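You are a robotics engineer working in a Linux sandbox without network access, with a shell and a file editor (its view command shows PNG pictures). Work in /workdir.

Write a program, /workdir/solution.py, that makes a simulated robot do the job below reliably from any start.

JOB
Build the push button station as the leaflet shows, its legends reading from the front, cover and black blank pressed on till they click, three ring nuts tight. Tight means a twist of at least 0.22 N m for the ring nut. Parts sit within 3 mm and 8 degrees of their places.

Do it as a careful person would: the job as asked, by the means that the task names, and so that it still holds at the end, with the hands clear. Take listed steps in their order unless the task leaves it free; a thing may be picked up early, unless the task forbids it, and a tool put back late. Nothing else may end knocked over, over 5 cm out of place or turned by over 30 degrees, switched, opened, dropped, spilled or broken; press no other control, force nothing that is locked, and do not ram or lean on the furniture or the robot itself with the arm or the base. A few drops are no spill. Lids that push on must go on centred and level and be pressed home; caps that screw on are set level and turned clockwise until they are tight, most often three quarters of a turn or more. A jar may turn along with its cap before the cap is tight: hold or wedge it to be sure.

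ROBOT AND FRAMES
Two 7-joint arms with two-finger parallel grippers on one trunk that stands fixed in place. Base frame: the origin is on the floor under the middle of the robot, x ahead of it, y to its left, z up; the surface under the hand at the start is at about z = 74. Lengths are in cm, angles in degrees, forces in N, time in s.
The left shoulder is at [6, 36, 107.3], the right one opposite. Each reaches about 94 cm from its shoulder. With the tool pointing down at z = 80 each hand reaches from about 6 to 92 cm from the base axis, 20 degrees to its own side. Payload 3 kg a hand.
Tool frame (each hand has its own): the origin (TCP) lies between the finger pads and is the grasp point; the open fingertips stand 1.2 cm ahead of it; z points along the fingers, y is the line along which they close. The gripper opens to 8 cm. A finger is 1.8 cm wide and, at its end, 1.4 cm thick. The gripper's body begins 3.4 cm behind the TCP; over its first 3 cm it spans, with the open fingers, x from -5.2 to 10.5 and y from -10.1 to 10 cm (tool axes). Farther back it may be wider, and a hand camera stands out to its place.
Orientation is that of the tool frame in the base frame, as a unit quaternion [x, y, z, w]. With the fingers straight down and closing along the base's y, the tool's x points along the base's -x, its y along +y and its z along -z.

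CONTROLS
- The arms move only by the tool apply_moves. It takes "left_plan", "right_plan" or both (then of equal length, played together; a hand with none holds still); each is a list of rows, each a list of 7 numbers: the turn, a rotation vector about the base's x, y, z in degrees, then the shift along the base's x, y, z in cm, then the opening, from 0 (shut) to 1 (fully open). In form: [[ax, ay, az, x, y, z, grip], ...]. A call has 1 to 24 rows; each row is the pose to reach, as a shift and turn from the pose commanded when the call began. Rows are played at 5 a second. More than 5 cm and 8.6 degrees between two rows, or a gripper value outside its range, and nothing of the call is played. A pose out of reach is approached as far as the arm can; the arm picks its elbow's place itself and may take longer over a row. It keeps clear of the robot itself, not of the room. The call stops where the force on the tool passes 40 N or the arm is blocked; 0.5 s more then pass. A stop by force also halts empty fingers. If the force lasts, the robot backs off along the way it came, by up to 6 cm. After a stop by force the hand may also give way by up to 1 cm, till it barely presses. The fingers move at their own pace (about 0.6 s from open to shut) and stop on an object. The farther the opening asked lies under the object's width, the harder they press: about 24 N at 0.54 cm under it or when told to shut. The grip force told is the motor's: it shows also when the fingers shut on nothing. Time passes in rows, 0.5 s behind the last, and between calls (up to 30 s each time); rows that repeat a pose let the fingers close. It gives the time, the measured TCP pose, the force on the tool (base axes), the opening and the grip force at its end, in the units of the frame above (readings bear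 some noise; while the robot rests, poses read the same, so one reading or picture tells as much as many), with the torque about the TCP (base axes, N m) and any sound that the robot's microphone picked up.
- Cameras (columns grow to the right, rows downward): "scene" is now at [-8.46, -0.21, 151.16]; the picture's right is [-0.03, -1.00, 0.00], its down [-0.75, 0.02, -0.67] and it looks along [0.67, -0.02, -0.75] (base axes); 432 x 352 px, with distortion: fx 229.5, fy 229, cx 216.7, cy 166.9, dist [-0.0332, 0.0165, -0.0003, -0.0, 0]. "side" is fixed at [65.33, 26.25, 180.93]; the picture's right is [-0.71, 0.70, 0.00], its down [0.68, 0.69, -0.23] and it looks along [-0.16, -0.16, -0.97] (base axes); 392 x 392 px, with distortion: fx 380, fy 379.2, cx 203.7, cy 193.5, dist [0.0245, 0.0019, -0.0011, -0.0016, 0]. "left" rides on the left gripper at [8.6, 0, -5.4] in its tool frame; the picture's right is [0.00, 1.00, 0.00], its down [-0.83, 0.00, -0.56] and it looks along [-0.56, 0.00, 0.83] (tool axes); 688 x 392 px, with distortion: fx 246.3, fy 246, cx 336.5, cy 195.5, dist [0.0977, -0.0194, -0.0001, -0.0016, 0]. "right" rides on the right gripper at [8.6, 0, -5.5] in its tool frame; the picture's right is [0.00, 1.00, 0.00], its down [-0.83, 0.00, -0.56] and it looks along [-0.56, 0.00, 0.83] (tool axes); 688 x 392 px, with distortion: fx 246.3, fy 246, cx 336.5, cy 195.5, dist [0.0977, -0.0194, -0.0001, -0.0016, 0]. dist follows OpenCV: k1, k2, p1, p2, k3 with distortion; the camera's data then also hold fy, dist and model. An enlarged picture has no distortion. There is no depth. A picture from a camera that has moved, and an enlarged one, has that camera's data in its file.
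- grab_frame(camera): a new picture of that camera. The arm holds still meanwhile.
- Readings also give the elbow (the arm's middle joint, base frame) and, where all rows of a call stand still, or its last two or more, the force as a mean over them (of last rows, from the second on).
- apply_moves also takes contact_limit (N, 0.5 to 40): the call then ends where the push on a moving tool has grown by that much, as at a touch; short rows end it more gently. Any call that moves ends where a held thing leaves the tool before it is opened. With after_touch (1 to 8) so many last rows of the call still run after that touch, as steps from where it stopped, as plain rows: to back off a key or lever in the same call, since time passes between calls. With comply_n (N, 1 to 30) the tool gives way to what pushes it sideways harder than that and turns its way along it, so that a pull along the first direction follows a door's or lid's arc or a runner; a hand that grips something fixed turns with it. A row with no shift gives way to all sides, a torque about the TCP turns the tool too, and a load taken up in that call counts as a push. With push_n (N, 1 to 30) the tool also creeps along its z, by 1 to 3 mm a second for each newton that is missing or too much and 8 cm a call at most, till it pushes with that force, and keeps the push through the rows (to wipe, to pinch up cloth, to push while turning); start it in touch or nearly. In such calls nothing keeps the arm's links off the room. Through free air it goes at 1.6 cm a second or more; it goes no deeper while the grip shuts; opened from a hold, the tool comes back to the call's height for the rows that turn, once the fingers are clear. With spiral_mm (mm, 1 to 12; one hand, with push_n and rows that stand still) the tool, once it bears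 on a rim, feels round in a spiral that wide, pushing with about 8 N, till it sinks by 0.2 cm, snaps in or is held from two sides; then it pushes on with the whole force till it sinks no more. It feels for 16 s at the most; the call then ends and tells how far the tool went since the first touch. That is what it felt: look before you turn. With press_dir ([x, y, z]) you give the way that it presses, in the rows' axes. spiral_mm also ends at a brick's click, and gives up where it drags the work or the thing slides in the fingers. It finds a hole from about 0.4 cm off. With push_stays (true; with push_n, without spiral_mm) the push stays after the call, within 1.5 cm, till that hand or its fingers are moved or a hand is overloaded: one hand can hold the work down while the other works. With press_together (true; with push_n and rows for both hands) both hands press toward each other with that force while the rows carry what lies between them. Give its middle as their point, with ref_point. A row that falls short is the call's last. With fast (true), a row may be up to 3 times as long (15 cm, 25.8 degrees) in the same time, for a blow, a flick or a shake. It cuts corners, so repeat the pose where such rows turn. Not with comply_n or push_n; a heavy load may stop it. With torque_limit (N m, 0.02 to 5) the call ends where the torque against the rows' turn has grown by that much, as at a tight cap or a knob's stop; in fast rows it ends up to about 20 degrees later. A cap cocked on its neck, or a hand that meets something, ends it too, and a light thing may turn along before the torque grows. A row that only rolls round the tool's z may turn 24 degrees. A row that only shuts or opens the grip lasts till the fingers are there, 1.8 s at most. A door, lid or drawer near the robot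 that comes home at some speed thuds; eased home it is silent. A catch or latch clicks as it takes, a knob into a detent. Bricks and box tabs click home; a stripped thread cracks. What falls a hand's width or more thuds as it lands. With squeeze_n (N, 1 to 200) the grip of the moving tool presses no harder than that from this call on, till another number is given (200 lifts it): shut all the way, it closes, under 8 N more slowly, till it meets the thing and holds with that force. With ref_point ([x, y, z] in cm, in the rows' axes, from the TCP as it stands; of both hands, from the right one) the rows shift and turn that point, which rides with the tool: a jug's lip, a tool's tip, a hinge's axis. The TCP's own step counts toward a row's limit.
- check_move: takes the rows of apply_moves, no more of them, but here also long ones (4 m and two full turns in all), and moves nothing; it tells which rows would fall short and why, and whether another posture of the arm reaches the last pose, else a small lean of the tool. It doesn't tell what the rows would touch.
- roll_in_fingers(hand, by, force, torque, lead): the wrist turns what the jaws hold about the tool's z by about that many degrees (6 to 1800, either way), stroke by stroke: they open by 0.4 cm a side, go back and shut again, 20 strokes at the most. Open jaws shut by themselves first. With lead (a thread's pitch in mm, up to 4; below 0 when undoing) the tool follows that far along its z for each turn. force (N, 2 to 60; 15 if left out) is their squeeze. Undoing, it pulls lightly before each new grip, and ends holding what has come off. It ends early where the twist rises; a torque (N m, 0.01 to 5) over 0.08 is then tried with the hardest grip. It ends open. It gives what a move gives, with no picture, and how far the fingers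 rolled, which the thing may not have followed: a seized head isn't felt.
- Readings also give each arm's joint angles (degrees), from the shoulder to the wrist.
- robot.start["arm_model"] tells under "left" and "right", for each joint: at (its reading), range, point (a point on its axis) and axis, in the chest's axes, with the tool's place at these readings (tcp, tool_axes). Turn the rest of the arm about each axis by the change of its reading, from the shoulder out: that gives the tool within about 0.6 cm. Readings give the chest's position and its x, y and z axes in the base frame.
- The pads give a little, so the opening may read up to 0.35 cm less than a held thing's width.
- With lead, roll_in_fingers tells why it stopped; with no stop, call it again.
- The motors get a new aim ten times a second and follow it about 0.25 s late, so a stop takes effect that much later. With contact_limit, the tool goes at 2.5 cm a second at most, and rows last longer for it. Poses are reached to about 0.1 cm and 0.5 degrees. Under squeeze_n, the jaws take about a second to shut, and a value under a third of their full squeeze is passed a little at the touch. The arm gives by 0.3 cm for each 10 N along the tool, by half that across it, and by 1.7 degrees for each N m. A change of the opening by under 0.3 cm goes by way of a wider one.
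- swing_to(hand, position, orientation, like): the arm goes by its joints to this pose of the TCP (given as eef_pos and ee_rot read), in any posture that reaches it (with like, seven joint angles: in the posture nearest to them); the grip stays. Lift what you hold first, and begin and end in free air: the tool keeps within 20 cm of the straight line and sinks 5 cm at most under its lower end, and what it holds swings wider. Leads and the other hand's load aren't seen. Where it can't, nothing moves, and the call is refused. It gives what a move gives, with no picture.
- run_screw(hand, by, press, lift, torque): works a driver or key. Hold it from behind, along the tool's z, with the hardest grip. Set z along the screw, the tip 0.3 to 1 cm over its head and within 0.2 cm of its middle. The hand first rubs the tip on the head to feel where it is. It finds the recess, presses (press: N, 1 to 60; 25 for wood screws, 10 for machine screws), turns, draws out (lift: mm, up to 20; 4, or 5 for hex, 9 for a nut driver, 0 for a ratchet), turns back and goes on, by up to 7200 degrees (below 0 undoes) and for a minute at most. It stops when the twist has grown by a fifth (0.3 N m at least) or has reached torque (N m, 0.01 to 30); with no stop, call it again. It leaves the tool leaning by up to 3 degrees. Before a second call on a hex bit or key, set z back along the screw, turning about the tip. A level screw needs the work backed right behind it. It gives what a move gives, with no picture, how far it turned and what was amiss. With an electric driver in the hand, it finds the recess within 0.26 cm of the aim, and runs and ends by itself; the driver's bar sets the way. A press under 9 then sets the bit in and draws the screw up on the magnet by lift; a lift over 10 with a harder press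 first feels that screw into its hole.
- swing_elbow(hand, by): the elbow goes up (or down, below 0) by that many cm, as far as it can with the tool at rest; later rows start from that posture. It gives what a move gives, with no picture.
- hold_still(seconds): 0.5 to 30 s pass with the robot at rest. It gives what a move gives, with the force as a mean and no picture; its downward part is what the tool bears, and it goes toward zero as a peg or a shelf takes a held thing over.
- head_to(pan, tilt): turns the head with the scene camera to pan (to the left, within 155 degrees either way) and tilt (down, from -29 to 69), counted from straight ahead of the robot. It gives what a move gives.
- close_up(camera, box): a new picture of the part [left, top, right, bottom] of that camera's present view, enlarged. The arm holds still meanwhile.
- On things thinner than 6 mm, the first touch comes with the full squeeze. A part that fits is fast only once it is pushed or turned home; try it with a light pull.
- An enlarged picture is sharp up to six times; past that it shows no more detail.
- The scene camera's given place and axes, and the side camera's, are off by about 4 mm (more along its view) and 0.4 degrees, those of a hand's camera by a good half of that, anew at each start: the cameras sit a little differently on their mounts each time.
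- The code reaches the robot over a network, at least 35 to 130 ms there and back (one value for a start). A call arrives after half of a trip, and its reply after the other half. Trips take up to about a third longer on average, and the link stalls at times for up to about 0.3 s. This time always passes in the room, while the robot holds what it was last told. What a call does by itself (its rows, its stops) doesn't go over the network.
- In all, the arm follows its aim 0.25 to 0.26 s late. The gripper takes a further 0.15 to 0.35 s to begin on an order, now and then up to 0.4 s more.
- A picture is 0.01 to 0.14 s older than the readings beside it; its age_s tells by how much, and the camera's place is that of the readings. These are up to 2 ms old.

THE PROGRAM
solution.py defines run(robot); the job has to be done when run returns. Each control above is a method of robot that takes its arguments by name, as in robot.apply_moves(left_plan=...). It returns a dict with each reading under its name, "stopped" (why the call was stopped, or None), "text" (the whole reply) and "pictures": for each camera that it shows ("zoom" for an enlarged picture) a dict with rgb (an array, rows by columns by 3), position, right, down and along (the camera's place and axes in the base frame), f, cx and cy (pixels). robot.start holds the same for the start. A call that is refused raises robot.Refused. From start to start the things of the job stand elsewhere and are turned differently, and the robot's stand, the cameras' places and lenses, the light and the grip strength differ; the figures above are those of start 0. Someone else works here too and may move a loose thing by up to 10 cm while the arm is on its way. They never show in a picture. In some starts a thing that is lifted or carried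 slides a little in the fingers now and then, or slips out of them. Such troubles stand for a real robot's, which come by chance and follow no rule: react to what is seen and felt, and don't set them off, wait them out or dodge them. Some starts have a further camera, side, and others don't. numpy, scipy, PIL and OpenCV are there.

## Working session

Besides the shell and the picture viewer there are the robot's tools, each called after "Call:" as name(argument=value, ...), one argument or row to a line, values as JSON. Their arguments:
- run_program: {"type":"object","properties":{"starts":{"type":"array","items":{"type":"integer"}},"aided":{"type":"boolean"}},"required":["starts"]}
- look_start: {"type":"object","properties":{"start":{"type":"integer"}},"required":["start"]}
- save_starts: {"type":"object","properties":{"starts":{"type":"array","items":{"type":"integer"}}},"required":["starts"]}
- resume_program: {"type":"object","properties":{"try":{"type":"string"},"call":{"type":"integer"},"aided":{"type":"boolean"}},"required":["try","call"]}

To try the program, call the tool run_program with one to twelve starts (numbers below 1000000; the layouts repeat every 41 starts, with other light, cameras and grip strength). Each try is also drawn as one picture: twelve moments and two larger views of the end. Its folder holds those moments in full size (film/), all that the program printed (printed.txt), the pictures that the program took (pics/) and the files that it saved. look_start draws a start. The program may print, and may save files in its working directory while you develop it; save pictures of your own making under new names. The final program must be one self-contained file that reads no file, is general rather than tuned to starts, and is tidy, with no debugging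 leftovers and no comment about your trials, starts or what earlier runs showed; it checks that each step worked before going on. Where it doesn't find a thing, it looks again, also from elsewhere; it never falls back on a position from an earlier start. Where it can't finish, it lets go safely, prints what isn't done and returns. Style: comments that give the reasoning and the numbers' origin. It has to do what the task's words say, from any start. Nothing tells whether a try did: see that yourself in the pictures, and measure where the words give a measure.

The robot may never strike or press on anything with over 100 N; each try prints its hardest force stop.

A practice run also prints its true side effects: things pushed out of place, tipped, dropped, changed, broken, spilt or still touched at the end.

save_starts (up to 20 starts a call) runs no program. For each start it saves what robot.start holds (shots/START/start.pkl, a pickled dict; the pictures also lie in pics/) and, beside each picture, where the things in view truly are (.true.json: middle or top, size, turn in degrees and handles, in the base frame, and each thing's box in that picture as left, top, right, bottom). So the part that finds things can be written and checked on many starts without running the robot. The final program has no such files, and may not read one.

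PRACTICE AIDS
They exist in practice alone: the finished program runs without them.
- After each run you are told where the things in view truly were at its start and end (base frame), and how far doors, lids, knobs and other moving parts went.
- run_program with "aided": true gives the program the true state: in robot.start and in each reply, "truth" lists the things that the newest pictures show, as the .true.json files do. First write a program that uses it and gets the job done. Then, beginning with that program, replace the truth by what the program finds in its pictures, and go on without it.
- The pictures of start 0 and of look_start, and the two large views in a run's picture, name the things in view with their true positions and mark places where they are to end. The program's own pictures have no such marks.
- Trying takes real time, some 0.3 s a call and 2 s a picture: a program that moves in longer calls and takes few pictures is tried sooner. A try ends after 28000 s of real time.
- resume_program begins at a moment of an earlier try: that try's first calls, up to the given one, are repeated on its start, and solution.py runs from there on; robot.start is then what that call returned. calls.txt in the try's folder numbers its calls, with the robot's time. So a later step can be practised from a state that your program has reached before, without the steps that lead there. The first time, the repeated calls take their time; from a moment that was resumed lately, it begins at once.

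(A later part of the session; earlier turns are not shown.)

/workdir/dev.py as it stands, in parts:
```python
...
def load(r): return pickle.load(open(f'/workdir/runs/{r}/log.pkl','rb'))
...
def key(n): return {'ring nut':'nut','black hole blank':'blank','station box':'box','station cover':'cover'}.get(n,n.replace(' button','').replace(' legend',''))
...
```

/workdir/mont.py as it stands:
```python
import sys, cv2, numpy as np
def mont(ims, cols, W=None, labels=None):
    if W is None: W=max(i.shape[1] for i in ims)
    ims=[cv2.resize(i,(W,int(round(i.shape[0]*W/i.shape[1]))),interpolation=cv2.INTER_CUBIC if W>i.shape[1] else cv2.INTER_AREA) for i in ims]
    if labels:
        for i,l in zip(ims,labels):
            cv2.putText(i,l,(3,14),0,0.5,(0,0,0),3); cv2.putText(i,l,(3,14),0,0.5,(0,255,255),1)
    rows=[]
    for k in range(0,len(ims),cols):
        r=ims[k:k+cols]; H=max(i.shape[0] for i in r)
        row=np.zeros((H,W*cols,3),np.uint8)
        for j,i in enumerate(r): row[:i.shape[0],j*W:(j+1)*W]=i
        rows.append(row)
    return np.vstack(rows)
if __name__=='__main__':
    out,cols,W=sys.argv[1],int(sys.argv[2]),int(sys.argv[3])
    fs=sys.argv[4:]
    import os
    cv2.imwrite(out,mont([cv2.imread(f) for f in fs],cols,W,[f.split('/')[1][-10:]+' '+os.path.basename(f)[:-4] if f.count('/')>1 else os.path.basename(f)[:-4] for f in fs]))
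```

```bash
cd /workdir; cat src/c_parts.py src/d_vision.py
```

```text
# ---------------------------------------------------------------- the kit
# Sizes were measured in close pictures of the parts and with the fingers.

TABLE, BOARD = 74.0, 74.9                       # heights of the table and of the kit board on it
COLOURS = ('white', 'green', 'red')             # the leaflet's order, from the gland end
HOLES = [(-0.4, y) for y in (9.75, 3.25, -3.25, -9.75)]     # in the box's frame; the last is the blank's
FLOOR, RIM, COVER_TOP = 0.6, 3.8, 4.9           # heights in the box's frame
D = dict(box_w=5.54, box_l=26.98, wall=0.228, in_l=26.3, sock_o=4.26, sock_i=3.78, sock_z=1.71, rim=3.8, hx=-0.4, pitch=6.52, hy=0, floor=0.64, foot=-0.05,
         body=3.52, body_z=2.1, band=3.38, band_z=3.21, flange=3.77, flange_z=3.64, barrel=2.98, barrel_z=5.82,
         bezel=2.83, bezel_z=6.04, cap=2.4, cap_z=6.64, top=2.2, top_z=6.8,
         cov_w=5.59, cov_l=27.0, cov_z=1.45, lip_z=0.49, hole=3.12, cx=-0.39, cpitch=6.52, cy=0, c4=-9.78,
         pl_d=5.11, pl_w=4.4, pl_z=0.28, pl_hole=3.12, pl_x=-0.6,
         nut=3.8, bore=3.1, nut_z=0.88, ntop=3.61, ntop_z=1.0, head=3.8, stem=2.98, stem_z=0.72, head_z=1.52, htop=3.5, htop_z=1.72)
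TOP, FOOT = (False, True), (True, False)


def make(D):
    g = type('g', (), D)
    holes = [(g.hx, g.hy + g.pitch * k) for k in (1.5, .5, -.5, -1.5)]
    S = {}
    S['box'] = Shape(
        [Prism(rectangle(g.box_w, g.box_l), g.foot, g.rim, 'blue', [Prism(rectangle(g.box_w - 2 * g.wall, g.in_l), g.floor, g.rim)]),
         Prism(rectangle(2.2, 1.9) + (0, 14.45), 0.9, 3.1, 'gold', rims=(False, False))]
        + [Prism(rectangle(g.sock_o, g.sock_o) + h, g.floor, g.sock_z, 'blue', [Prism(rectangle(g.sock_i, g.sock_i) + h, g.floor, g.sock_z, rims=(True, False))])
           for h in holes[:3]], 0.4, 1.2)
    S['cover'] = Shape(
        [Prism(rectangle(g.cov_w, g.cov_l), g.lip_z, g.cov_z, 'white',
               [Prism(polygon(g.hole) + (g.cx, y), g.lip_z, g.cov_z, rims=(False, True)) for y in [g.cy + g.cpitch * k for k in (1.5, .5, -.5)] + [g.c4]])], 0.4, 1.0)
    for c in COLOURS:
        S[c + ' operator'] = Shape([
            Prism(rectangle(g.body, g.body), 0, g.body_z, 'black'),
            Prism(rectangle(g.band, g.band, 0.3), g.body_z, g.band_z, c),
            Prism(rectangle(g.flange, g.flange, 0.3), g.band_z, g.flange_z, 'metal'),
            Prism(polygon(g.barrel), g.flange_z, g.barrel_z, 'metal'),
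            Prism(polygon(g.bezel), g.barrel_z, g.bezel_z, 'metal', rims=TOP),
            Prism(polygon(g.cap), g.bezel_z, g.cap_z, c),
            Prism(polygon(g.top), g.cap_z, g.top_z, c, rims=TOP)], 0.2)
        S[c + ' plate'] = Shape([Prism(rectangle(g.pl_d, g.pl_w, 0.3), 0, g.pl_z, c, [Prism(polygon(g.pl_hole) + (g.pl_x, 0), 0, g.pl_z)])], 0.2, 0.5)
    S['nut'] = Shape([Prism(polygon(g.nut, 8), 0, g.nut_z, 'mirror', [Prism(polygon(g.bore), 0, g.nut_z, rims=FOOT)]),
                      Prism(polygon(g.ntop, 8), g.nut_z, g.ntop_z, 'mirror', [Prism(polygon(g.bore), g.nut_z, g.ntop_z, rims=TOP)], TOP)], 0.15, 0.4)
    S['blank'] = Shape([Prism(polygon(g.stem), 0, g.stem_z, 'black'), Prism(polygon(g.head), g.stem_z, g.head_z, 'black'),
                        Prism(polygon(g.htop), g.head_z, g.htop_z, 'black', rims=TOP)], 0.2)
    S['leaflet'] = Shape([Prism(rectangle(29.7, 42), 0, 0.1, 'print')], 0.8, 1.5)
    return S


SHAPES = make(D)


def fingers(opening):
    """The two fingers in the tool frame: 1.8 wide, 1.4 thick at the end, stouter behind it."""
    return Shape([Prism(rectangle(wide, thick) + (0, side * (opening / 2 + inset + thick / 2)), z0, z1)
                  for side in (1, -1)
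                  for wide, thick, inset, z0, z1 in ((1.8, 1.4, 0, -0.9, 1.2), (2.0, 2.2, 0.2, -3.4, -0.9))], 2, 2)


# ---------------------------------------------------------------- pictures

class View:
    """An enlarged (hence undistorted) picture and the pose of the camera that took it."""

    def __init__(self, picture, correction=np.eye(4)):
        self.rgb, self.f = np.asarray(picture['rgb']), picture['f']
        self.centre = np.array([picture['cx'], picture['cy']])
        self.given = camera_pose(picture)
        self.camera = self.given @ correction
        # The root evens out the contrast of edges in shadow and in light.
        self.tone = cv2.GaussianBlur(np.sqrt(self.rgb.astype(np.float32)), (0, 0), 0.8)
        self.blockers = []          # (shape, pose) of what may stand in the way

    def pixels(self, local):
        return self.centre + self.f * local[..., :2] / np.maximum(local[..., 2:], 1e-3)

    def project(self, points):
        return self.pixels(apply(inv(self.camera), points))

    def inside(self, uv, margin=0):
        return ((uv >= margin) & (uv <= np.array(self.rgb.shape[1::-1]) - 1 - margin)).all(-1)

    def on_level(self, uv, z):
        """Where the rays through these pixels meet the height z."""
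        uv = np.asarray(uv, float)
        rays = np.concatenate([(uv - self.centre) / self.f, np.ones(uv.shape[:-1] + (1,))], -1) @ self.camera[:3, :3].T
        return self.camera[:3, 3] + rays * (z - self.camera[2, 3]) / np.minimum(rays[..., 2:], -1e-3)

    def hidden(self, points):
        rays = unit(self.camera[:3, 3] - points)
        hidden = np.zeros(len(points), bool)
        for shape, T in self.blockers:
            hidden |= shape.hides(apply(inv(T), points), rays @ T[:3, :3])
        return hidden

    @cached_property
    def paints(self):
        return paint_maps(self)

    @cached_property
    def bench(self):
        """1 within the outline of the table top."""
        grid = np.moveaxis(np.indices(self.rgb.shape[:2])[::-1], 0, -1)
        ground = (self.paints['ground'] > 0.5) & in_bounds(self.on_level(grid, TABLE))
        ground = cv2.morphologyEx(ground.astype(np.uint8), cv2.MORPH_OPEN, np.ones((7, 7)))
        labels, _ = ndimage.label(ground)
        sizes = np.bincount(labels.ravel(), ground.ravel())
        mask = np.zeros(ground.shape, np.float32)
        if ground.any():
            cv2.fillConvexPoly(mask, cv2.convexHull(grid[(sizes > 0.05 * sizes.max())[labels]].astype(np.int32)), 1)
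        return mask


def in_bounds(points):
    """Whether points lie on the part of the bench that the arms can work on."""
    return ((points[..., :2] > (20, -68)) & (points[..., :2] < (92, 52))).all(-1)


def camera_pose(picture):
    T = pose(picture['position'])
    T[:3, :3] = Rotation.from_matrix(np.c_[picture['right'], picture['down'], picture['along']]).as_matrix()
    return T


def sample(image, uv):
    uv = uv.astype(np.float32)
    return cv2.remap(image, uv[..., 0], uv[..., 1], cv2.INTER_LINEAR, borderMode=cv2.BORDER_REPLICATE)


def paint_maps(view):
    """For each paint, how much each pixel looks like it (0 to 1).

    Hue is log(R/G), log(B/G). Hue and brightness are counted from those of the
    kit board, found anew in each picture, so cast and exposure drop out.
    """
    logs = np.log(cv2.GaussianBlur(view.rgb.astype(np.float32), (0, 0), 0.7) + 6)
    hue, light = logs[..., ::2] - logs[..., 1:2], logs.mean(-1)
    grid = np.moveaxis(np.indices(light.shape)[::-1, ::4, ::4], 0, -1)
    usable = in_bounds(view.on_level(grid, TABLE)) & ((view.rgb.max(-1) < 248) & (light > 4))[::4, ::4]
    hues, lights = hue[::4, ::4][usable], light[::4, ::4][usable]
    # Board and table vote for the board's hue; casts stay within about 0.06 of the usual one.
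    votes = np.r_[hues, hues - (0.30, -0.14)] - (-0.18, -0.135)
    bins = np.arange(-0.2, 0.21, 0.01)
    middles = np.stack(np.meshgrid(bins[1:] - 0.005, bins[1:] - 0.005, indexing='ij'), -1)
    tally = ndimage.gaussian_filter(np.histogram2d(*votes.T, (bins, bins))[0], 2) + 1e-6
    best = middles.reshape(-1, 2)[(tally * np.exp(-(middles ** 2).sum(-1) / 2 / 0.06 ** 2)).argmax()]
    voters = np.r_[lights, lights - 0.12][norm(votes - best, axis=1) < 0.05]
    r, b = np.moveaxis(hue - best - (-0.18, -0.135), -1, 0)
    light = light - (np.median(voters) if len(voters) else 5.0)
    # A nut mirrors the board, and shows only as darker or lighter than the 7 cm around it.
    window = min(int(view.f * 3.5 / (1.3 * (view.camera[2, 3] - TABLE))), 120) * 2 + 1
    around = cv2.medianBlur(np.clip(light * 60 + 150, 0, 255).astype(np.uint8), window) / 60 - 2.5

    def above(x, limit, soft):
        return np.clip((x - limit) / soft + 0.5, 0, 1).astype(np.float32)

    def near(hue_r, hue_b, reach):
        return above(-np.hypot(r - hue_r, b - hue_b), -reach, 0.06)

    grey, black = near(0.17, 0.09, 0.125), above(-light, 0.75, 0.3)
    maps = {'board': near(0, 0, 0.075) * (1 - black), 'wood': near(0.32, -0.16, 0.12) * (1 - black),
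            'red': above(r, 0.55, 0.2) * above(b, -0.2, 0.15), 'green': above(-r - b, 0.27, 0.15),
            'gold': above(-b, 0.36, 0.15) * above(r, 0.1, 0.1),
            'blue': above(b - r, 0.09, 0.08) * above(b, 0.04, 0.06) * above(-light, 0.0, 0.3),
            'white': grey * above(light, -0.3, 0.4), 'black': black * near(0.16, 0.06, 0.24),
            'metal': near(0.13, 0.06, 0.105) * above(light, -1.2, 0.4)}
    shaded = above(abs(around - light), 0.15, 0.15)
    maps['ground'] = np.maximum(maps['board'], maps['wood'])
    maps['mirror'] = np.maximum(shaded * near(0.1, 0, 0.22) * above(light, -1.3, 0.3), maps['metal'])
    maps['print'] = 1 - maps['ground']
    maps['bare'] = maps['ground'] * (1 - shaded)
    return maps


# ---------------------------------------------------------------- measuring by edges

def visible_edges(shape, T, view):
    """The edge points of the shape at T that the view can show, and their directions."""
    eye = apply(inv(T), view.camera[:3, 3])
    rays = unit(eye - shape.edges[:, :3])
    # A smooth side shows an edge only where it turns away from the eye.
    rows = shape.edges[(rays * shape.edges[:, 6:9]).sum(1) * (rays * shape.edges[:, 9:]).sum(1) <= 0]
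    rows = rows[view.inside(view.project(apply(T, rows[:, :3])), 4)]
    rows = rows[~shape.hides(rows[:, :3], unit(eye - rows[:, :3]))]
    return rows[~view.hidden(apply(T, rows[:, :3])), :6]


def edge_peaks(view, uv, across, reach):
    """Edges met on a line across each point: their offsets (px) and strengths (0 to 1)."""
    steps = np.arange(-reach - 2, reach + 3)
    line = uv[:, None] + steps[:, None] * across[:, None]
    along = across[:, None, ::-1] * (1, -1)
    profile = sum(sample(view.tone, line + k * along) for k in (-2, 0, 2)) / 3
    slope = norm(profile[:, 2:] - profile[:, :-2], axis=-1) * view.inside(line[:, 1:-1], 2)
    left, mid, right = slope[:, :-2], slope[:, 1:-1], slope[:, 2:]
    offsets = steps[2:-2] + np.clip((right - left) / np.maximum(2 * (2 * mid - left - right), 1e-6), -0.5, 0.5)
    return offsets, ((mid > left) & (mid >= right)) * mid ** 2 / (mid ** 2 + 0.6 ** 2)


def align(shape, views, places, spread, rounds=((150, 1.0), (30, 0.3), (1, 0.1))):
    """Lays the shape's edges on those in the views; gives the best x and the share of edges met.

    places(x, view) gives the poses of the shape and of the camera; x is 0 with
    standard deviations `spread` beforehand. An edge easily settles on its
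    neighbour, so each round descends from many starts and keeps the best.
    """
    rng = np.random.default_rng(0)
    spread = np.asarray(spread, float)
    free = np.eye(len(spread)) * spread
    best, quality = np.zeros(len(spread)), 0.0      # in units of the spread

    def seen(u, view, points):
        T, camera = places(u * spread, view)
        return view.pixels(apply(inv(camera) @ T, points))

    for starts, scatter in rounds:
        lines = []
        for view in views:
            rows = visible_edges(shape, places(best * spread, view)[0], view)
            rows = rows[rng.permutation(len(rows))[:500]]
            uv = seen(best, view, rows[:, :3])
            across = unit(seen(best, view, rows[:, :3] + 0.01 * rows[:, 3:]) - uv)[:, ::-1] * (1, -1)
            rates = np.stack([((seen(best + 0.01 * e, view, rows[:, :3]) - uv) * across).sum(1) * 100
                              for e in np.eye(len(free))], 1)
            if len(rows):
                lines.append((view, uv, across, rates))
        if sum(len(line[1]) for line in lines) < 25:
            return best * spread, 0.0
        J = np.concatenate([line[3] for line in lines])
        reach = int(np.clip(2.5 * scatter * np.median(norm(J, axis=1)) + 4, 6, 70))
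        offsets, strengths = map(np.concatenate, zip(*[edge_peaks(*line[:3], reach) for line in lines]))
        row = np.arange(len(J))
        squares = (J[:, :, None] * J[:, None]).reshape(len(J), -1)
        trust = 150 * len(lines) / len(J)           # neighbouring points don't err independently
        step = rng.normal(size=(starts, len(free))) * scatter
        step[0] = 0
        for width in np.geomspace(max(reach / 7, 1.5), 1.0, 4):
            # For each offset, the edge that pulls hardest on a point there.
            pull, target = np.zeros_like(strengths), np.zeros_like(offsets)
            for k in range(-int(2.5 * width), int(2.5 * width) + 1):
                this = np.roll(strengths, k, 1) * np.exp(-k * k / 2 / width ** 2)
                target, pull = np.where(this > pull, np.roll(offsets, k, 1), target), np.maximum(this, pull)
            for _ in range(4):
                moved = step @ J.T
                column = np.clip(np.round(moved).astype(int) + reach, 0, 2 * reach)
                aim = target[row, column]
                weight = strengths[row, np.clip(np.round(aim).astype(int) + reach, 0, 2 * reach)]
                weight = weight * (pull[row, column] > 0) * np.exp(-(aim - moved) ** 2 / 2 / width ** 2)
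                merit = trust * weight.sum(1) - 0.5 * ((best + step) ** 2).sum(1)
                H = (weight @ squares).reshape(starts, len(free), -1) * trust / width ** 2 + np.eye(len(free))
                step = np.linalg.solve(H, ((weight * aim) @ J * trust / width ** 2 - best)[..., None])[..., 0]
        winner = merit.argmax()
        best, quality = best + step[winner], weight[winner].mean()
    return best * spread, quality


def measure(shape, T, views, spread, axes=np.eye(4)):
    """The shape's pose near T, free by `spread` (3 shifts, 3 turns) in the given axes."""
    start = inv(axes) @ T @ pose(shape.middle)

    def moved(x):
        return axes @ nudged(start, x) @ pose(-shape.middle)

    x, quality = align(shape, views, lambda x, view: (moved(x), view.camera), spread)
    return moved(x), quality


def stitched(wide, tiles):
    """One sharp picture from enlargements taken from the same place; `wide` fills the gaps."""
    f = 680.0
    height, width = np.array(wide['rgb'].shape[:2]) * f / wide['f']
    out = dict(wide, f=f, cx=wide['cx'] * f / wide['f'], cy=wide['cy'] * f / wide['f'])
    rays = (np.moveaxis(np.indices((int(height), int(width)), np.float32)[::-1], 0, -1) - (out['cx'], out['cy'])) / f
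    total, weights = 0, 0
    for picture in [wide] + tiles:
        uv = rays * picture['f'] + (picture['cx'], picture['cy'])
        margin = np.minimum(uv, np.array(picture['rgb'].shape[1::-1]) - 1 - uv).min(-1)
        weight = 0.01 if picture is wide else np.clip(margin, 0, 15)[..., None]
        total, weights = total + weight * sample(picture['rgb'], uv), weights + weight
    return dict(out, rgb=(total / weights).astype(np.uint8))
```

```bash
cd /workdir; cat src/e_find.py dev.py; grep -o "'text': [^}]\{0,400\}" runs/014_start2/printed.txt | head -20
```

```text
# ---------------------------------------------------------------- finding by colour

DIRECTIONS = unit(np.random.default_rng(1).normal(size=(400, 3)))


class Finder:
    """Finds a shape by how well its paints, and the bench around it, match a picture.

    leans: the angles about its y at which it may rest; stand: the height of its rails.
    """

    def __init__(self, shape, leans=(0,), headings=180, stand=0.0, rim='ground'):
        self.shape, self.leans, self.stand = shape, np.array(leans, float), stand
        self.headings = headings
        skin, paint = shape.skin, shape.paint
        if rim:
            # A strip of bench round the part and in its holes tells it from larger things.
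            rest = pose(turn=(0, leans[0], 0))
            corners = apply(rest, shape.corners)
            step = 0.3 + shape.radius / 20
            axes = [np.arange(low - 3 * step, high + 3 * step, step) for low, high in zip(corners.min(0), corners.max(0))]
            bench = apply(inv(rest), np.stack(np.meshgrid(*axes[:2], corners[:, 2].min()), -1).reshape(-1, 3))
            away = shape.distance(bench + rest[2, :3] * shape.middle[2] * 1.5)
            bench = bench[(away > 0.5 * step) & (away < 2 * step)]
            skin = np.r_[skin, np.c_[bench, np.tile((*rest[2, :3], step ** 2), (len(bench), 1))]]
            paint = np.r_[paint, [rim] * len(bench)]
        # The area that each point shows from each direction, nothing where the part hides it.
        shown = np.maximum(DIRECTIONS @ skin[:, 3:6].T, 0) * skin[:, 6]
        way, point = np.nonzero(shown)
        shown[way, point] *= ~shape.hides(skin[point, :3], DIRECTIONS[way])
        used = shown.any(0)
        self.points, self.shown = skin[used, :3], shown[:, used]
        self.names, self.paint = np.unique(paint[used], return_inverse=True)
        say = np.sqrt(np.bincount(self.paint, self.shown.sum(0)))
        self.say = say / say.sum()                  # a small paint, like the gland's brass, still counts

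    def poses(self, rows, level):
        """Rows of x, y (of the middle), heading and lean, as poses resting on the bench."""
        T = spin(rows[:, 2]) @ pose(turn=np.outer(rows[:, 3], (0, 1, 0)))
        low = (self.shape.corners @ T[:, 2, :3].T).min(0)
        middle = T[:, :3, :3] @ self.shape.middle
        return at(T, np.c_[rows[:, :2] - middle[:, :2], level + self.stand - low])

    def weigh(self, T, view, maps):
        """For a stack of poses, each point's area and how well its paint matches."""
        local = inv(view.camera) @ T
        eye = inv(local)[:, :3, 3] - self.shape.middle
        uv = view.pixels(apply(local, self.points))
        u, v = np.moveaxis(np.clip(np.round(uv), 0, np.array(maps.shape[:0:-1]) - 1).astype(int), -1, 0)
        return self.shown[(eye @ DIRECTIONS.T).argmax(1)], np.where(view.inside(uv), maps[self.paint, v, u], 0.4)

    def maps(self, view, known=()):
        """The paint maps, where what is known already counts neither for nor against."""
        maps = np.stack([view.paints[name] for name in self.names])
        for shape, T in known:
            mask = np.zeros(maps.shape[1:], np.uint8)
            for prism in shape.prisms:
                corners = apply(inv(view.camera) @ T, [(*xy, z) for xy in prism.outline for z in (prism.z0, prism.z1)])
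                if corners[:, 2].min() > 1:
                    cv2.fillConvexPoly(mask, cv2.convexHull(np.round(view.pixels(corners)).astype(np.int32)), 1)
            mask = cv2.dilate(mask, np.ones((3, 3))) > 0
            for k, name in enumerate(self.names):
                if name in shape.paint or name in ('metal', 'mirror', 'black', 'white', 'print'):
                    maps[k][mask] = np.minimum(maps[k][mask], 0.3)
                elif name in ('ground', 'bare'):
                    maps[k][mask] = 0.5
        return maps

    def match(self, T, view, maps=None):
        """How well the paints match at T: a geometric mean, so that none may be missing."""
        area, fit = (a[0] for a in self.weigh(T[None], view, self.maps(view) if maps is None else maps))
        shares = np.bincount(self.paint, area * fit) / (np.bincount(self.paint, area) + 0.3)
        return np.prod((shares + 0.005) ** self.say)

    def search(self, view, known=(), near=None, within=None, tries=5):
        """The likeliest poses in the view, best first, each with its match."""
        rng = np.random.default_rng(0)
        maps = self.maps(view, known)
        # Seeds are the places on the bench around which all the paints are present.
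        grid = np.stack(np.meshgrid(np.arange(16, 100, 0.5), np.arange(-72, 56, 0.5), indexing='ij'), -1)

        def plan(image, z):
            uv = view.project(np.dstack([grid, np.full(grid.shape[:2], z)]))
            return sample(image, uv) * view.inside(uv)

        height = self.poses(np.array([[0, 0, 0, self.leans[0]]]), BOARD)[0, 2] @ (*self.shape.middle, 1)
        blur = min(self.shape.radius * 0.8, 6)
        heat = np.prod([ndimage.gaussian_filter((plan(m, height) > 0.5) * 1.0, blur)
                        for m in maps[self.say > 0.15]], axis=0)
        heat *= ndimage.gaussian_filter(plan(view.paints['ground'], height), self.shape.radius + 5) > 0.22
        heat *= plan(view.bench, TABLE) > 0.5
        heat *= in_bounds(grid) if near is None else norm(grid - near[:2], axis=-1) < within
        peaks = np.argwhere((heat == ndimage.maximum_filter(heat, 7)) & (heat > 0.03 * heat.max()))
        board, wood = (ndimage.gaussian_filter(plan(view.paints[name], BOARD), 3) for name in ('board', 'wood'))

        def placed(rows):
            i, j = np.clip((rows[:, :2] - grid[0, 0]) * 2, 0, np.array(board.shape) - 1).astype(int).T
            return self.poses(rows, np.where(board[i, j] > wood[i, j], BOARD, TABLE))

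        wander = np.array([0.3, 0.3, 0, 0]) * self.shape.radius + (0, 0, 20, np.ptp(self.leans) / 6)

        def best_of(rows, keep):
            rows[:, 3] = np.clip(rows[:, 3], self.leans.min(), self.leans.max())
            area, fit = self.weigh(placed(rows), view, maps)
            merit = (area * (2 * fit - 1)).sum(1)
            return rows[np.argsort(-merit)[:keep]], merit.max()

        def scattered(peak, n):
            return np.c_[grid[tuple(peak)] + rng.normal(size=(n, 2)) * wander[:2],
                         rng.uniform(-1, 1, n) * self.headings, rng.choice(self.leans, n)]

        peaks = sorted(peaks, key=lambda p: -heat[tuple(p)])[:40]
        if len(peaks) > tries:
            peaks = sorted(peaks, key=lambda p: -best_of(scattered(p, 150), 1)[1])[:tries]
        found = []
        for peak in peaks:
            best = best_of(scattered(peak, 900), 60)[0]
            for k, keep in enumerate((30, 15, 8, 4, 2, 1), 1):
                others = best[rng.integers(len(best), size=300)] + rng.normal(size=(300, 4)) * wander * 0.62 ** k
                best = best_of(np.r_[best, others], keep)[0]
            T = placed(best)[0]
            found.append((self.match(T, view, maps), T))
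        return sorted(found, key=lambda f: -f[0])


@lru_cache(None)
def finder(name):
    settings = {'operator': dict(leans=(0, 0, 0, 20, 40, 60, 89, 89, 89), rim=None),
                'leaflet': dict(leans=(-63,), headings=40), 'cover': dict(stand=0.8), 'plate': dict(stand=0.9),
                'nut': dict(rim='bare')}
    return Finder(SHAPES[name], **settings.get(name.split()[-1], {}))


def sight(name, view, known=(), near=None, within=None, tries=5):
    """Finds by colour, then checks and refines by edges; gives (score, pose), best first."""
    kind, shape, search = name.split()[-1], SHAPES[name], finder(name)
    maps = search.maps(view, known)
    candidates = search.search(view, known, near, within, tries)
    # Colour alone hardly tells these parts from themselves turned about.
    turns = {'box': (0, 180), 'cover': (0, 180), 'plate': (0, 90, 180, 270), 'nut': (0, 22.5)}.get(kind, (0,))
    spread = {'operator': (0.3, 0.3, 0.3, 7, 7, 7), 'cover': (0.4, 0.4, 0.4, 2, 2, 1.5), 'box': (0.4, 0.4, 0.01, 0.01, 0.01, 1.5),
              'leaflet': (1, 1, 0.01, 0.5, 0.5, 2)}.get(kind, (0.3, 0.3, 0.25, 0.5, 0.5, 8))
    found = []
    for k, (match, T) in enumerate(candidates):
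        twin = any(norm(apply(T, shape.middle) - apply(other, shape.middle)) < 0.7 for _, other in candidates[:k])
        if match > max(0.3, 0.65 * candidates[0][0]) and not twin:
            options = [measure(shape, T @ spin(turn), [view], spread) for turn in turns]
            found.append(max(((search.match(T, view, maps) * quality, T) for T, quality in options), key=lambda f: f[0]))
    return sorted(found, key=lambda f: -f[0])

import sys,pickle,cv2,numpy as np,time
sys.path.insert(0,'/workdir')
from mont import mont
import glob
src=''.join(open(f).read() for f in sorted(glob.glob('/workdir/src/[a-y]_*.py')))
exec(compile(src,'sol','exec'),globals())
np.set_printoptions(precision=3,suppress=True,linewidth=170)
def draw(view,items,scale=1):
    im=cv2.resize(view.rgb[...,::-1].copy(),None,fx=scale,fy=scale,interpolation=cv2.INTER_CUBIC)
    for sh,T in items:
        for u in (view.project(apply(T,visible_edges(sh,T,view)[:,:3]))+.5)*scale-.5:
            cv2.circle(im,(int(round(u[0]*16)),int(round(u[1]*16))),12,(255,0,255),-1,cv2.LINE_AA,4)
    return im
def load(r): return pickle.load(open(f'/workdir/runs/{r}/log.pkl','rb'))
def tool_of(rd,h):
    T=pose(rd[h+'_eef_pos']); T[:3,:3]=Rotation.from_quat(rd[h+'_ee_rot']).as_matrix(); return T
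def calib(views,box0):
    x,q=align(SHAPES['box'],views,lambda x,v:(nudged(box0,[x[0],x[1],x[2],0,0,x[3]]),v.given@pose(x[4:7],x[7:])),[.3,.3,.01,.5,.25,.25,.45,.3,.3,.3])
    return nudged(box0,[x[0],x[1],x[2],0,0,x[3]]),pose(x[4:7],x[7:]),x,q
def true_pose(t):
    n=t['name']; c=np.array(t['centre']); z=t['foot_top_z'][0]; yaw=t['yaw']+90
    T=pose([c[0],c[1],z],[0,0,yaw])
    if n=='station box': T=T@pose((0,-1,0))
    return T
def key(n): return {'ring nut':'nut','black hole blank':'blank','station box':'box','station cover':'cover'}.get(n,n.replace(' button','').replace(' legend',''))
def survey_of(L):
    wide=dict(L[0][1]); wide.pop('dist',None)
    return View(stitched(wide,[l[1] for l in L if l[0]=='tile']))
PAL=dict(board=(90,130,90),wood=(90,130,160),red=(0,0,255),green=(0,255,0),gold=(0,220,255),blue=(255,80,0),black=(0,0,0),white=(255,255,255),metal=(255,0,255))
def classes(v):
    m=np.stack([v.paints[k]*(.9 if k=='metal' else 1) for k in PAL]+[np.full(v.rgb.shape[:2],.4)])
    return np.array(list(PAL.values())+[(255,255,0)],np.uint8)[m.argmax(0)]
'text': 'every row is in reach', 'every row is in reach': '', 'truth': [{'name': 'white button operator', 'centre': [34.0, -9.3, 78.3], 'size': [3.8, 3.8, 6.8], 'yaw': 158.0, 'tilt': 0, 'foot_top_z': [74.9, 81.7]
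'text': 'left hand would fall short: row 2, 3 (row 2: the arm is stretched; short by 11.1 cm and 0.0 degrees; another posture of the arm reaches the last pose)', 'left hand would fall short': 'row 2, 3 (row 2: the arm is stretched; short by 11.1 cm and 0.0 degrees; another posture of the arm reaches the last pose)', 'truth': [{'name': 'white button operator', 'centre': [34.0, -9.3, 78.3], 'size': [3.8, 3.
'text': 'left hand would fall short: row 2 (row 2: joint 2, 7 at its end (1 is at the shoulder); short by 0.1 cm and 9.0 degrees; another posture of the arm reaches the last pose)', 'left hand would fall short': 'row 2 (row 2: joint 2, 7 at its end (1 is at the shoulder); short by 0.1 cm and 9.0 degrees; another posture of the arm reaches the last pose)', 'truth': [{'name': 'white button operator', 'centr
'text': 'every row is in reach', 'every row is in reach': '', 'truth': [{'name': 'white button operator', 'centre': [34.0, -9.3, 78.3], 'size': [3.8, 3.8, 6.8], 'yaw': 158.0, 'tilt': 0, 'foot_top_z': [74.9, 81.7]
```

```bash
cd /workdir; cat explib.py; cat exp11.py; cat py; cat mont.py; ls runs; cat tmp/t9.py
```

```text
import numpy as np, pickle, time
from scipy.spatial.transform import Rotation as Rot
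DOWN=Rot.from_quat([0,1,0,0])
def Rz(a): return Rot.from_euler('z',a,degrees=True)
def Ry(a): return Rot.from_euler('y',a,degrees=True)
def Rx(a): return Rot.from_euler('x',a,degrees=True)
LOG=open('log.txt','w')
def log(*a): print(*a,file=LOG,flush=True)
class B:
    def __init__(s,robot):
        s.r=robot; s.last=robot.start; s.grip={'left':1.0,'right':1.0}; s.log=[]
        s.T={t['name']:t for t in robot.start.get('truth',[])}
    def pose(s,h): return np.array(s.last[h+'_eef_pos']),Rot.from_quat(s.last[h+'_ee_rot'])
    def show(s,h,tag=''):
        l=s.last
        if getattr(s,'quiet',0): return
        log(tag,h,'t',l['t'],l[h+'_eef_pos'],l[h+'_ee_rot'],'F',l[h+'_wrist_force'],'T',l[h+'_ft_torque'],'w',l[h+'_gripper_width'],l[h+'_finger_force'],'stop',l['stopped'] and l['stopped'][:75],{k:v for k,v in l.items() if not k.startswith(('left','right','chest','head','stopped')) and k not in('t','stopped','text','pictures','truth')})
    def rows(s,h,rows,tag='rows',**k):
        s.last=s.r.apply_moves(**{h+'_plan':[[float(x) for x in r] for r in rows]},**k); s.show(h,tag)
    def go(s,h,p,R,grip=None,step=4.5,hold=0,**k):
        if grip is not None: s.grip[h]=grip
        p0,R0=s.pose(h); d=np.array(p)-p0; rv=(R*R0.inv()).as_rotvec(degrees=True)
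        n=int(max(1,np.ceil(np.linalg.norm(d)/step),np.ceil(np.linalg.norm(rv)/8)))
        if n>24 and step<4: raise RuntimeError('too far')
        n=min(n,24)
        rows=[[*(rv*i/n),*(d*i/n),s.grip[h]] for i in range(1,n+1)]
        rows+=[rows[-1]]*min(hold,24-n)
        s.rows(h,rows,'go %s'%np.round(p,2),**k)
    def setgrip(s,h,g,**k):
        s.grip[h]=g; s.rows(h,[[0,0,0,0,0,0,g]]*2,'grip',**k)
    def grab(s,cam,tag='grab'):
        r=s.r.grab_frame(camera=cam); c=r['pictures'][cam]
        s.log.append((tag,c,{k:v for k,v in s.last.items() if k!='pictures'},r.get('truth')))
        s.T.update({t['name']:t for t in r.get('truth',[])})
        return c
    def cam(s,h):
        p,R=s.pose(h)
        return dict(position=p+R.apply([8.57,0,-5.5]),right=R.apply([0,1,0]),down=R.apply([-.827,0,-.562]),along=R.apply([-.562,0,.827]),f=246.3,cx=336.5,cy=195.5,rgb=np.zeros((392,688,1)))
    def zoom(s,cam,P,half,tag,c=None):
        c=c or s.cam(cam)
        d=np.array(P)-c['position']; z=d@c['along']; u=c['cx']+c['f']*(d@c['right'])/z; v=c['cy']+c['f']*(d@c['down'])/z
        H,W=c['rgb'].shape[:2]; w=c['f']*half/z; hh=w*H/W
        if cam!='scene': w,hh=w*W/H,w
        r=s.r.close_up(camera=cam,box=[float(max(0,u-w)),float(max(0,v-hh)),float(min(W,u+w)),float(min(H,v+hh))])
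        log(len(s.log),tag,r['text'],r['pictures']['zoom']['rgb'].shape)
        s.log.append((tag,r['pictures']['zoom'],{k:v for k,v in s.last.items() if k!='pictures'},r.get('truth')))
        s.T.update({t['name']:t for t in r.get('truth',[])})
    def view(s,h,P,R,dist,half,tag):
        p=np.array(P)-R.apply([-.562,0,.827])*dist-R.apply([8.57,0,-5.5])
        s.go(h,p,R,hold=2); s.zoom(h,P,half,tag)
    def save(s): pickle.dump(s.log,open('log.pkl','wb'))
def exact(b,h,p,R,n=3):
    for i in range(6):
        q,Q=b.pose(h)
        ok=(Q*R.inv()).magnitude()<0.006
        if np.linalg.norm(q-p)<0.07 and ok: break
        b.quiet=True
        b.go(h,p,Q if ok else R,hold=1)
    b.quiet=False; b.show(h,'exact%d %s'%(i,np.round(p,2)))
def short(T,*names):
    for n in names: log('   TRUE',n,T[n]['centre'],T[n]['yaw'],T[n]['tilt'],T[n]['foot_top_z'])
def run(robot):
    for rows in ([[0,0,0,5,0,0,1]],[[0,0,0,5,0,0,1],[0,0,0,40,0,0,1],[0,0,170,0,0,0,1]],[[0,0,80,0,0,-10,1],[0,0,160,0,0,-10,1]],[[0,0,-100,0,0,0,1],[0,0,-200,0,0,0,1]]):
        r=robot.check_move(left_plan=rows); print({k:v for k,v in r.items()})
#!/bin/bash
cd /workdir; OMP_NUM_THREADS=1 OPENBLAS_NUM_THREADS=1 PYTHONPATH=$PYTHONPATH:/workdir timeout ${TMO:-560} python3 "$@"
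import sys, cv2, numpy as np
def mont(ims, cols, W=None, labels=None):
    if W is None: W=max(i.shape[1] for i in ims)
    ims=[cv2.resize(i,(W,int(round(i.shape[0]*W/i.shape[1]))),interpolation=cv2.INTER_CUBIC if W>i.shape[1] else cv2.INTER_AREA) for i in ims]
    if labels:
        for i,l in zip(ims,labels):
            cv2.putText(i,l,(3,14),0,0.5,(0,0,0),3); cv2.putText(i,l,(3,14),0,0.5,(0,255,255),1)
    rows=[]
    for k in range(0,len(ims),cols):
        r=ims[k:k+cols]; H=max(i.shape[0] for i in r)
        row=np.zeros((H,W*cols,3),np.uint8)
        for j,i in enumerate(r): row[:i.shape[0],j*W:(j+1)*W]=i
        rows.append(row)
    return np.vstack(rows)
if __name__=='__main__':
    out,cols,W=sys.argv[1],int(sys.argv[2]),int(sys.argv[3])
    fs=sys.argv[4:]
    import os
    cv2.imwrite(out,mont([cv2.imread(f) for f in fs],cols,W,[f.split('/')[1][-10:]+' '+os.path.basename(f)[:-4] if f.count('/')>1 else os.path.basename(f)[:-4] for f in fs]))
002_start0
003_start1
003_start2
003_start3
004_start1
004_start3
004_start4
004_start41
004_start5
005_start2
006_start2
007_start2
008_start2
009_start2
010_start2
011_start2
012_start0
012_start16
012_start18
012_start5
013_start0
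013_start14
013_start9
014_start2
from dev import *
ims=[]
for r in ('013_start9','013_start14','012_start16','013_start0','012_start18','012_start5'):
    L=load(r); v=survey_of(L); known=[]; TT={(key(t['name']),tuple(t['centre'])):t for l in L for t in l[3]}; out=''; t0=time.time()
    for n in ['leaflet','box','cover']+[c+' operator' for c in COLOURS[::-1]]+[c+' plate' for c in COLOURS]+['blank','nut','nut','nut']:
        f=sight(n,v,known,tries=6); k=1
        for m,T in f[:k]:
            m>.25 and known.append((SHAPES[n],T)); c=apply(T,SHAPES[n].middle)
            d=min(norm(np.array(t[1][:2])-c[:2]) for t in TT if t[0]==n)
            out+=f'{n[:7]} {m:.2f} d{d:.1f}'+(f' t{tilt(T):.0f}' if 'oper' in n else '')+(f' h{heading(T):.0f}' if n in('cover','box','leaflet','red plate') else '')+'; '
        pass
    print(r,round(time.time()-t0),out)
    u=v.project([52,-8,75]).astype(int); ims.append(draw(v,known)[u[1]-300:u[1]+200,u[0]-380:u[0]+380])
cv2.imwrite('tmp/m.png',mont(ims,2))
```

View /workdir/start0/pics/000_scene.png

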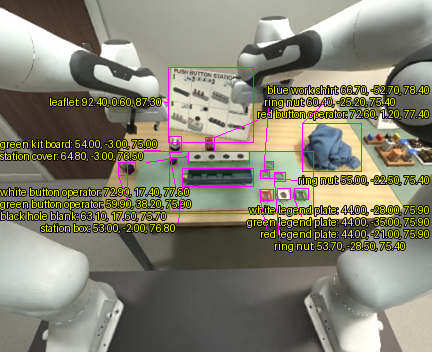

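View /workdir/start0/pics/000_side.png

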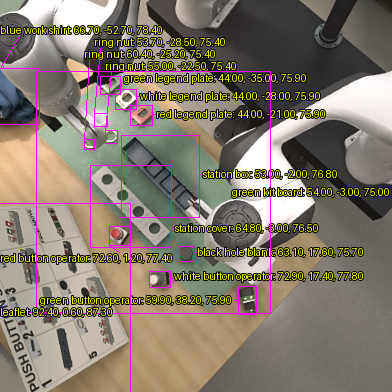

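```bash
cd /workdir; ls shots | tr '\n' ' '; cat > tmp/lay.py <<'E'
from dev import *
import json
for s in range(20):
    TT={}
    for f in glob.glob(f'shots/{s}/pics/*.true.json'):
        j=json.load(open(f)); j=j if isinstance(j,list) else j.get('things',j)
        for t in j: TT[(t['name'],tuple(t['centre']))]=t
    o=f'{s:2d} '
    for (n,c),t in sorted(TT.items()):
        k=key(n)
        if 'plate' in k and not k.startswith('red'): continue
        if 'board' in k or 'shirt' in k: continue
        o+=f"{k[:3]}{'P' if 'plate' in k else ''}({c[0]:.0f},{c[1]:.0f}"+(f",t{t['tilt']:.0f}" if t.get('tilt',0)>3 else '')+(f",y{t['yaw']:.0f}" if k in('box','cover') else '')+') '
    print(o)
E
./py tmp/lay.py; python3 - <<'E'
import pickle
s=pickle.load(open('/workdir/shots/0/start.pkl','rb'))
print({k:(v if k not in('pictures','text','arm_model','truth') else '...') for k,v in s.items()})
print(s['arm_model'])
E
```

```text
0 1 10 11 12 13 14 15 16 17 18 19 2 3 4 5 6 7 8 9  0 bla(63,18) gre(60,38,t88) lea(92,1) red(73,1) redP(44,-21) nut(54,-28) nut(55,-22) nut(60,-25) box(53,-2,y-90) cov(65,-3,y-90) whi(73,17,t16) 
 1 bla(62,18) gre(49,20) red(38,17) redP(39,-21) nut(50,-35) nut(50,-24) nut(57,-28) box(48,-2,y-90) cov(60,-3,y-90) whi(52,36) 
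 2 bla(59,12) gre(38,14) lea(85,-11) red(55,25) redP(39,-26) nut(49,-41) nut(50,-28) nut(55,-34) box(48,-7,y-90) cov(60,-8,y-90) whi(34,-9) 
 3 bla(65,17) gre(75,20) red(76,30) redP(44,-21) nut(55,-35) nut(55,-22) nut(60,-29) box(53,-2,y-90) cov(65,-3,y-90) whi(38,14) 
 4 bla(63,20) gre(39,34) lea(88,3) red(56,25) redP(44,-16) nut(54,-16) nut(55,-30) nut(60,-24) box(53,3,y-90) cov(65,2,y-90) whi(42,26) 
 5 bla(66,20) gre(39,36) red(48,25) redP(44,-16) nut(55,-30) nut(55,-18) nut(60,-24) box(53,3,y-90) cov(65,-0,y80) whi(36,11) 
 6 bla(55,7) gre(30,18) lea(82,-14) red(65,-12) redP(34,-31) nut(44,-41) nut(45,-32) nut(50,-39) box(43,-12,y-90) cov(55,-13,y-90) whi(30,12) 
 7 bla(60,2) gre(40,-10) lea(78,-6) red(44,2) redP(39,-36) nut(50,-38) nut(52,-51) nut(55,-44) box(48,-17,y-90) cov(60,-18,y-90) whi(42,16) 
 8 bla(65,12) gre(69,32) red(44,8) redP(44,-26) nut(55,-40) nut(55,-28) nut(59,-33) box(53,-7,y-90) cov(66,-8,y-78) whi(36,-10) 
 9 bla(55,2) gre(65,15,t88) lea(74,-31) red(36,14) redP(34,-36) nut(45,-50) nut(45,-38) nut(50,-44) box(43,-17,y-90) cov(55,-18,y-90) whi(32,-18) 
10 bla(63,12) gre(65,34) lea(86,-8) red(42,-11) redP(44,-26) nut(54,-38) nut(55,-28) nut(60,-34) box(53,-7,y-90) cov(65,-8,y-90) whi(42,19) 
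11 bla(59,14) gre(38,9) lea(77,3) red(62,23) redP(39,-26) nut(50,-40) nut(50,-28) nut(55,-34) box(48,-7,y-90) cov(60,-8,y-90) whi(37,16) 
12 bla(55,22) gre(40,36) lea(76,13) red(36,-8) redP(34,-16) nut(43,-16) nut(45,-30) nut(50,-24) box(43,3,y-90) cov(55,2,y-90) whi(58,30) 
13 bla(65,21) gre(41,26) lea(83,-2) red(58,37) redP(44,-16) nut(55,-30) nut(55,-18) nut(60,-24) box(53,3,y-90) cov(65,2,y-90) whi(50,34) 
14 bla(60,12) gre(52,18) lea(87,-20) red(40,-10) redP(39,-26) nut(50,-40) nut(50,-28) nut(55,-34) box(48,-7,y-90) cov(61,-12,y-109) whi(64,23) 
15 bla(55,17) gre(50,39) lea(83,9) red(58,23) redP(34,-21) nut(47,-35) nut(47,-22) nut(50,-29) box(43,-2,y-90) cov(55,-3,y-90) whi(33,16) 
16 bla(55,2) gre(43,13) lea(76,-18) red(69,10) redP(34,-36) nut(45,-47) nut(45,-38) nut(51,-40) box(43,-17,y-90) cov(55,-18,y-90) whi(64,12,t56) 
17 bla(53,14) gre(26,18,t19) lea(78,2) red(35,23) redP(34,-21) nut(45,-35) nut(47,-21) nut(50,-29) box(43,-2,y-90) cov(55,-3,y-90) whi(35,32) 
18 bla(70,2) gre(81,-9) red(50,2) redP(49,-36) nut(59,-47) nut(60,-38) nut(65,-44) box(58,-17,y-90) cov(70,-29,t6,y-73) whi(40,2) 
19 bla(54,12) gre(35,2) lea(81,-17) red(63,-9) redP(34,-26) nut(45,-40) nut(45,-28) nut(51,-31) box(43,-7,y-90) cov(55,-8,y-90) whi(67,14,t88) 
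{'stopped': None, 'text': '...', 't': 0.0, 'left_eef_pos': [56.35, 24.05, 100.6], 'left_ee_rot': [0.0, 1.0, 0.0, 0.0], 'left_wrist_force': [-0.6, -0.4, 0.3], 'left_ft_torque': [0.02, 0.02, 0.04], 'left_gripper_width': 8.03, 'left_finger_force': 0.1, 'left_joint angles': [8.2, -0.7, 5.1, 129.6, 0.1, 51.1, 13.3], 'left_elbow': [13.68, 34.56, 139.04], 'right_eef_pos': [60.4, -16.88, 104.58], 'right_ee_rot': [0.0, 1.0, 0.0, 0.0], 'right_wrist_force': [-0.7, -0.8, -0.5], 'right_ft_torque': [0.03, -0.01, -0.02], 'right_gripper_width': 7.98, 'right_finger_force': 0.2, 'right_joint angles': [14.7, 6.3, 4.8, 114.5, -0.6, 59.3, 19.8], 'right_elbow': [16.82, -32.35, 137.62], 'chest position': [0.01, -0.0, 107.29], 'chest axes': [[1.0, 0.0, 0.0], [0.0, 1.0, 0.0], [0.0, 0.0, 1.0]], 'head pan, tilt': [-1.5, 48.2], 'pictures': '...', 'arm_model': '...'}
{'left': {'at': [8.21, -0.69, 5.14, 129.58, 0.07, 51.11, 13.31], 'range': [[-164.0, 164.0], [-99.0, 99.0], [-164.0, 164.0], [6.0, 174.0], [-164.0, 164.0], [-33.0, 179.0], [-209.0, 119.0]], 'point': [[6.0, 36.0, 0.0], [6.0, 36.0, 0.0], [5.63, 36.05, 31.6], [13.65, 34.15, 31.7], [47.77, 26.07, 14.01], [47.77, 26.07, 14.01], [56.34, 24.04, 3.31]], 'axis': [[0.0, 0.0, -1.0], [0.1429, 0.9897, 0.0], [0.0119, -0.0017, -0.9999], [0.231, 0.973, 0.0011], [-0.7574, 0.1791, 0.6279], [0.2302, 0.9731, 0.0001], [0.0, -0.0001, 1.0]], 'slides': [False, False, False, False, False, False, False], 'tcp': [56.34, 24.04, -6.69], 'tool_axes': [[-1.0, 0.0, 0.0], [0.0, 1.0, 0.0001], [0.0, 0.0001, -1.0]]}, 'right': {'at': [14.68, 6.26, 4.83, 114.5, -0.61, 59.26, 19.79], 'range': [[-164.0, 164.0], [-99.0, 99.0], [-164.0, 164.0], [6.0, 174.0], [-164.0, 164.0], [-33.0, 179.0], [-209.0, 119.0]], 'point': [[6.0, -36.0, 0.0], [6.0, -36.0, 0.0], [9.33, -35.13, 31.41],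 [17.06, -32.38, 30.51], [52.12, -19.86, 17.98], [52.12, -19.86, 17.98], [60.4, -16.88, 7.28]], 'axis': [[0.0, 0.0, 1.0], [-0.2534, 0.9674, 0.0], [0.1055, 0.0276, 0.994], [-0.3334, 0.9427, 0.0092], [0.8088, 0.291, -0.5111], [-0.3386, 0.9409, 0.0], [0.0001, 0.0001, -1.0]], 'slides': [False, False, False, False, False, False, False], 'tcp': [60.4, -16.88, -2.72], 'tool_axes': [[-1.0, 0.0, -0.0001], [0.0, 1.0, 0.0001], [0.0001, 0.0001, -1.0]]}}
```

```bash
cd /workdir; cat > tmp/v.py <<'E'
from dev import *
L=load('013_start14')
print([(i,l[0],l[1]['rgb'].shape) for i,l in enumerate(L)])
ims=[l[1]['rgb'][...,::-1].copy() for l in L[-9:]]
cv2.imwrite('tmp/m.png',mont(ims,3,600))
E
./py tmp/v.py; grep -v "^ *$" exp9.py | cut -c1-220 | head -60
```

```text
[(0, 'scene', (349, 432, 3)), (1, 'tile', (349, 432, 3)), (2, 'tile', (349, 432, 3)), (3, 'tile', (349, 432, 3)), (4, 'cal', (389, 688, 3)), (5, 'cal', (389, 688, 3)), (6, 'cal', (389, 688, 3)), (7, 'cal', (389, 688, 3)), (8, 'cal', (389, 688, 3)), (9, 'cal', (389, 688, 3)), (10, 'cal', (389, 688, 3)), (11, 'green operator', (389, 688, 3)), (12, 'green operator', (389, 688, 3)), (13, 'green operator', (389, 688, 3)), (14, 'red operator', (389, 688, 3)), (15, 'red operator', (389, 688, 3)), (16, 'red operator', (389, 688, 3)), (17, 'blank', (389, 688, 3)), (18, 'blank', (389, 688, 3)), (19, 'blank', (389, 688, 3)), (20, 'cal', (389, 688, 3)), (21, 'cal', (389, 688, 3)), (22, 'cal', (389, 688, 3)), (23, 'cal', (389, 688, 3)), (24, 'cal', (389, 688, 3)), (25, 'cal', (389, 688, 3)), (26, 'cal', (389, 688, 3)), (27, 'cover', (389, 688, 3)), (28, 'cover', (389, 688, 3)), (29, 'cover', (389, 688, 3)), (30, 'plates', (389, 688, 3)), (31, 'plates', (389, 688, 3)), (32, 'plates', (389, 688, 3)), (33, 'nut', (389, 688, 3)), (34, 'nut',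 (389, 688, 3)), (35, 'nut', (389, 688, 3))]
def run(robot):
    t0=time.time()
    b=B(robot); T=b.T
    C=lambda n: np.array(T[n]['centre'])
    bx=C('station box')+[0,-1,0]
    b.go('left',[35,60,105],DOWN); b.go('right',[35,-65,105],DOWN)
    b.last=robot.head_to(pan=-3,tilt=52); log(list(b.last['pictures']))
    c=b.grab('scene','scene')
    for y in (30,-8,-46): b.zoom('scene',[52,y,75],28,'tile',c)
    allT=b.log[0][3]
    def hover(h,P,yaw,up,half,tag):
        b.go(h,np.array(P)+[0,0,up],Rz(yaw)*DOWN); b.zoom(h,P,half,tag)
    for h in ('left','right'):
        for yaw,dy in ((0,0),(70,0),(-70,0)):
            hover(h,bx+[0,dy,2],yaw,14,11,'cal')
        b.view(h,bx+[0,0,2],Ry(25)*DOWN,26,11,'cal')
        if h=='left':
            for col in ('white','green','red'):
                P=C(col+' button operator')
                if np.hypot(P[0]-6,P[1]-36)>78: continue
                hover(h,P,0,14,8,col+' button operator'); b.grab(h,'wide')
                hover(h,P,35,8,5,col+' button operator')
            hover(h,C('black hole blank'),0,14,6,'black hole blank')
            b.go(h,[35,60,105],DOWN)
        else:
            hover(h,C('station cover'),0,15,11,'station cover')
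            hover(h,C('white legend plate'),0,12,7,'plates')
            for t in allT:
                if t['name']=='ring nut': hover(h,t['centre'],0,11,5,'ring nut')
            b.grab(h,'wide')
    b.save()
    print('wall',round(t0%10000),round(time.time()-t0))
```

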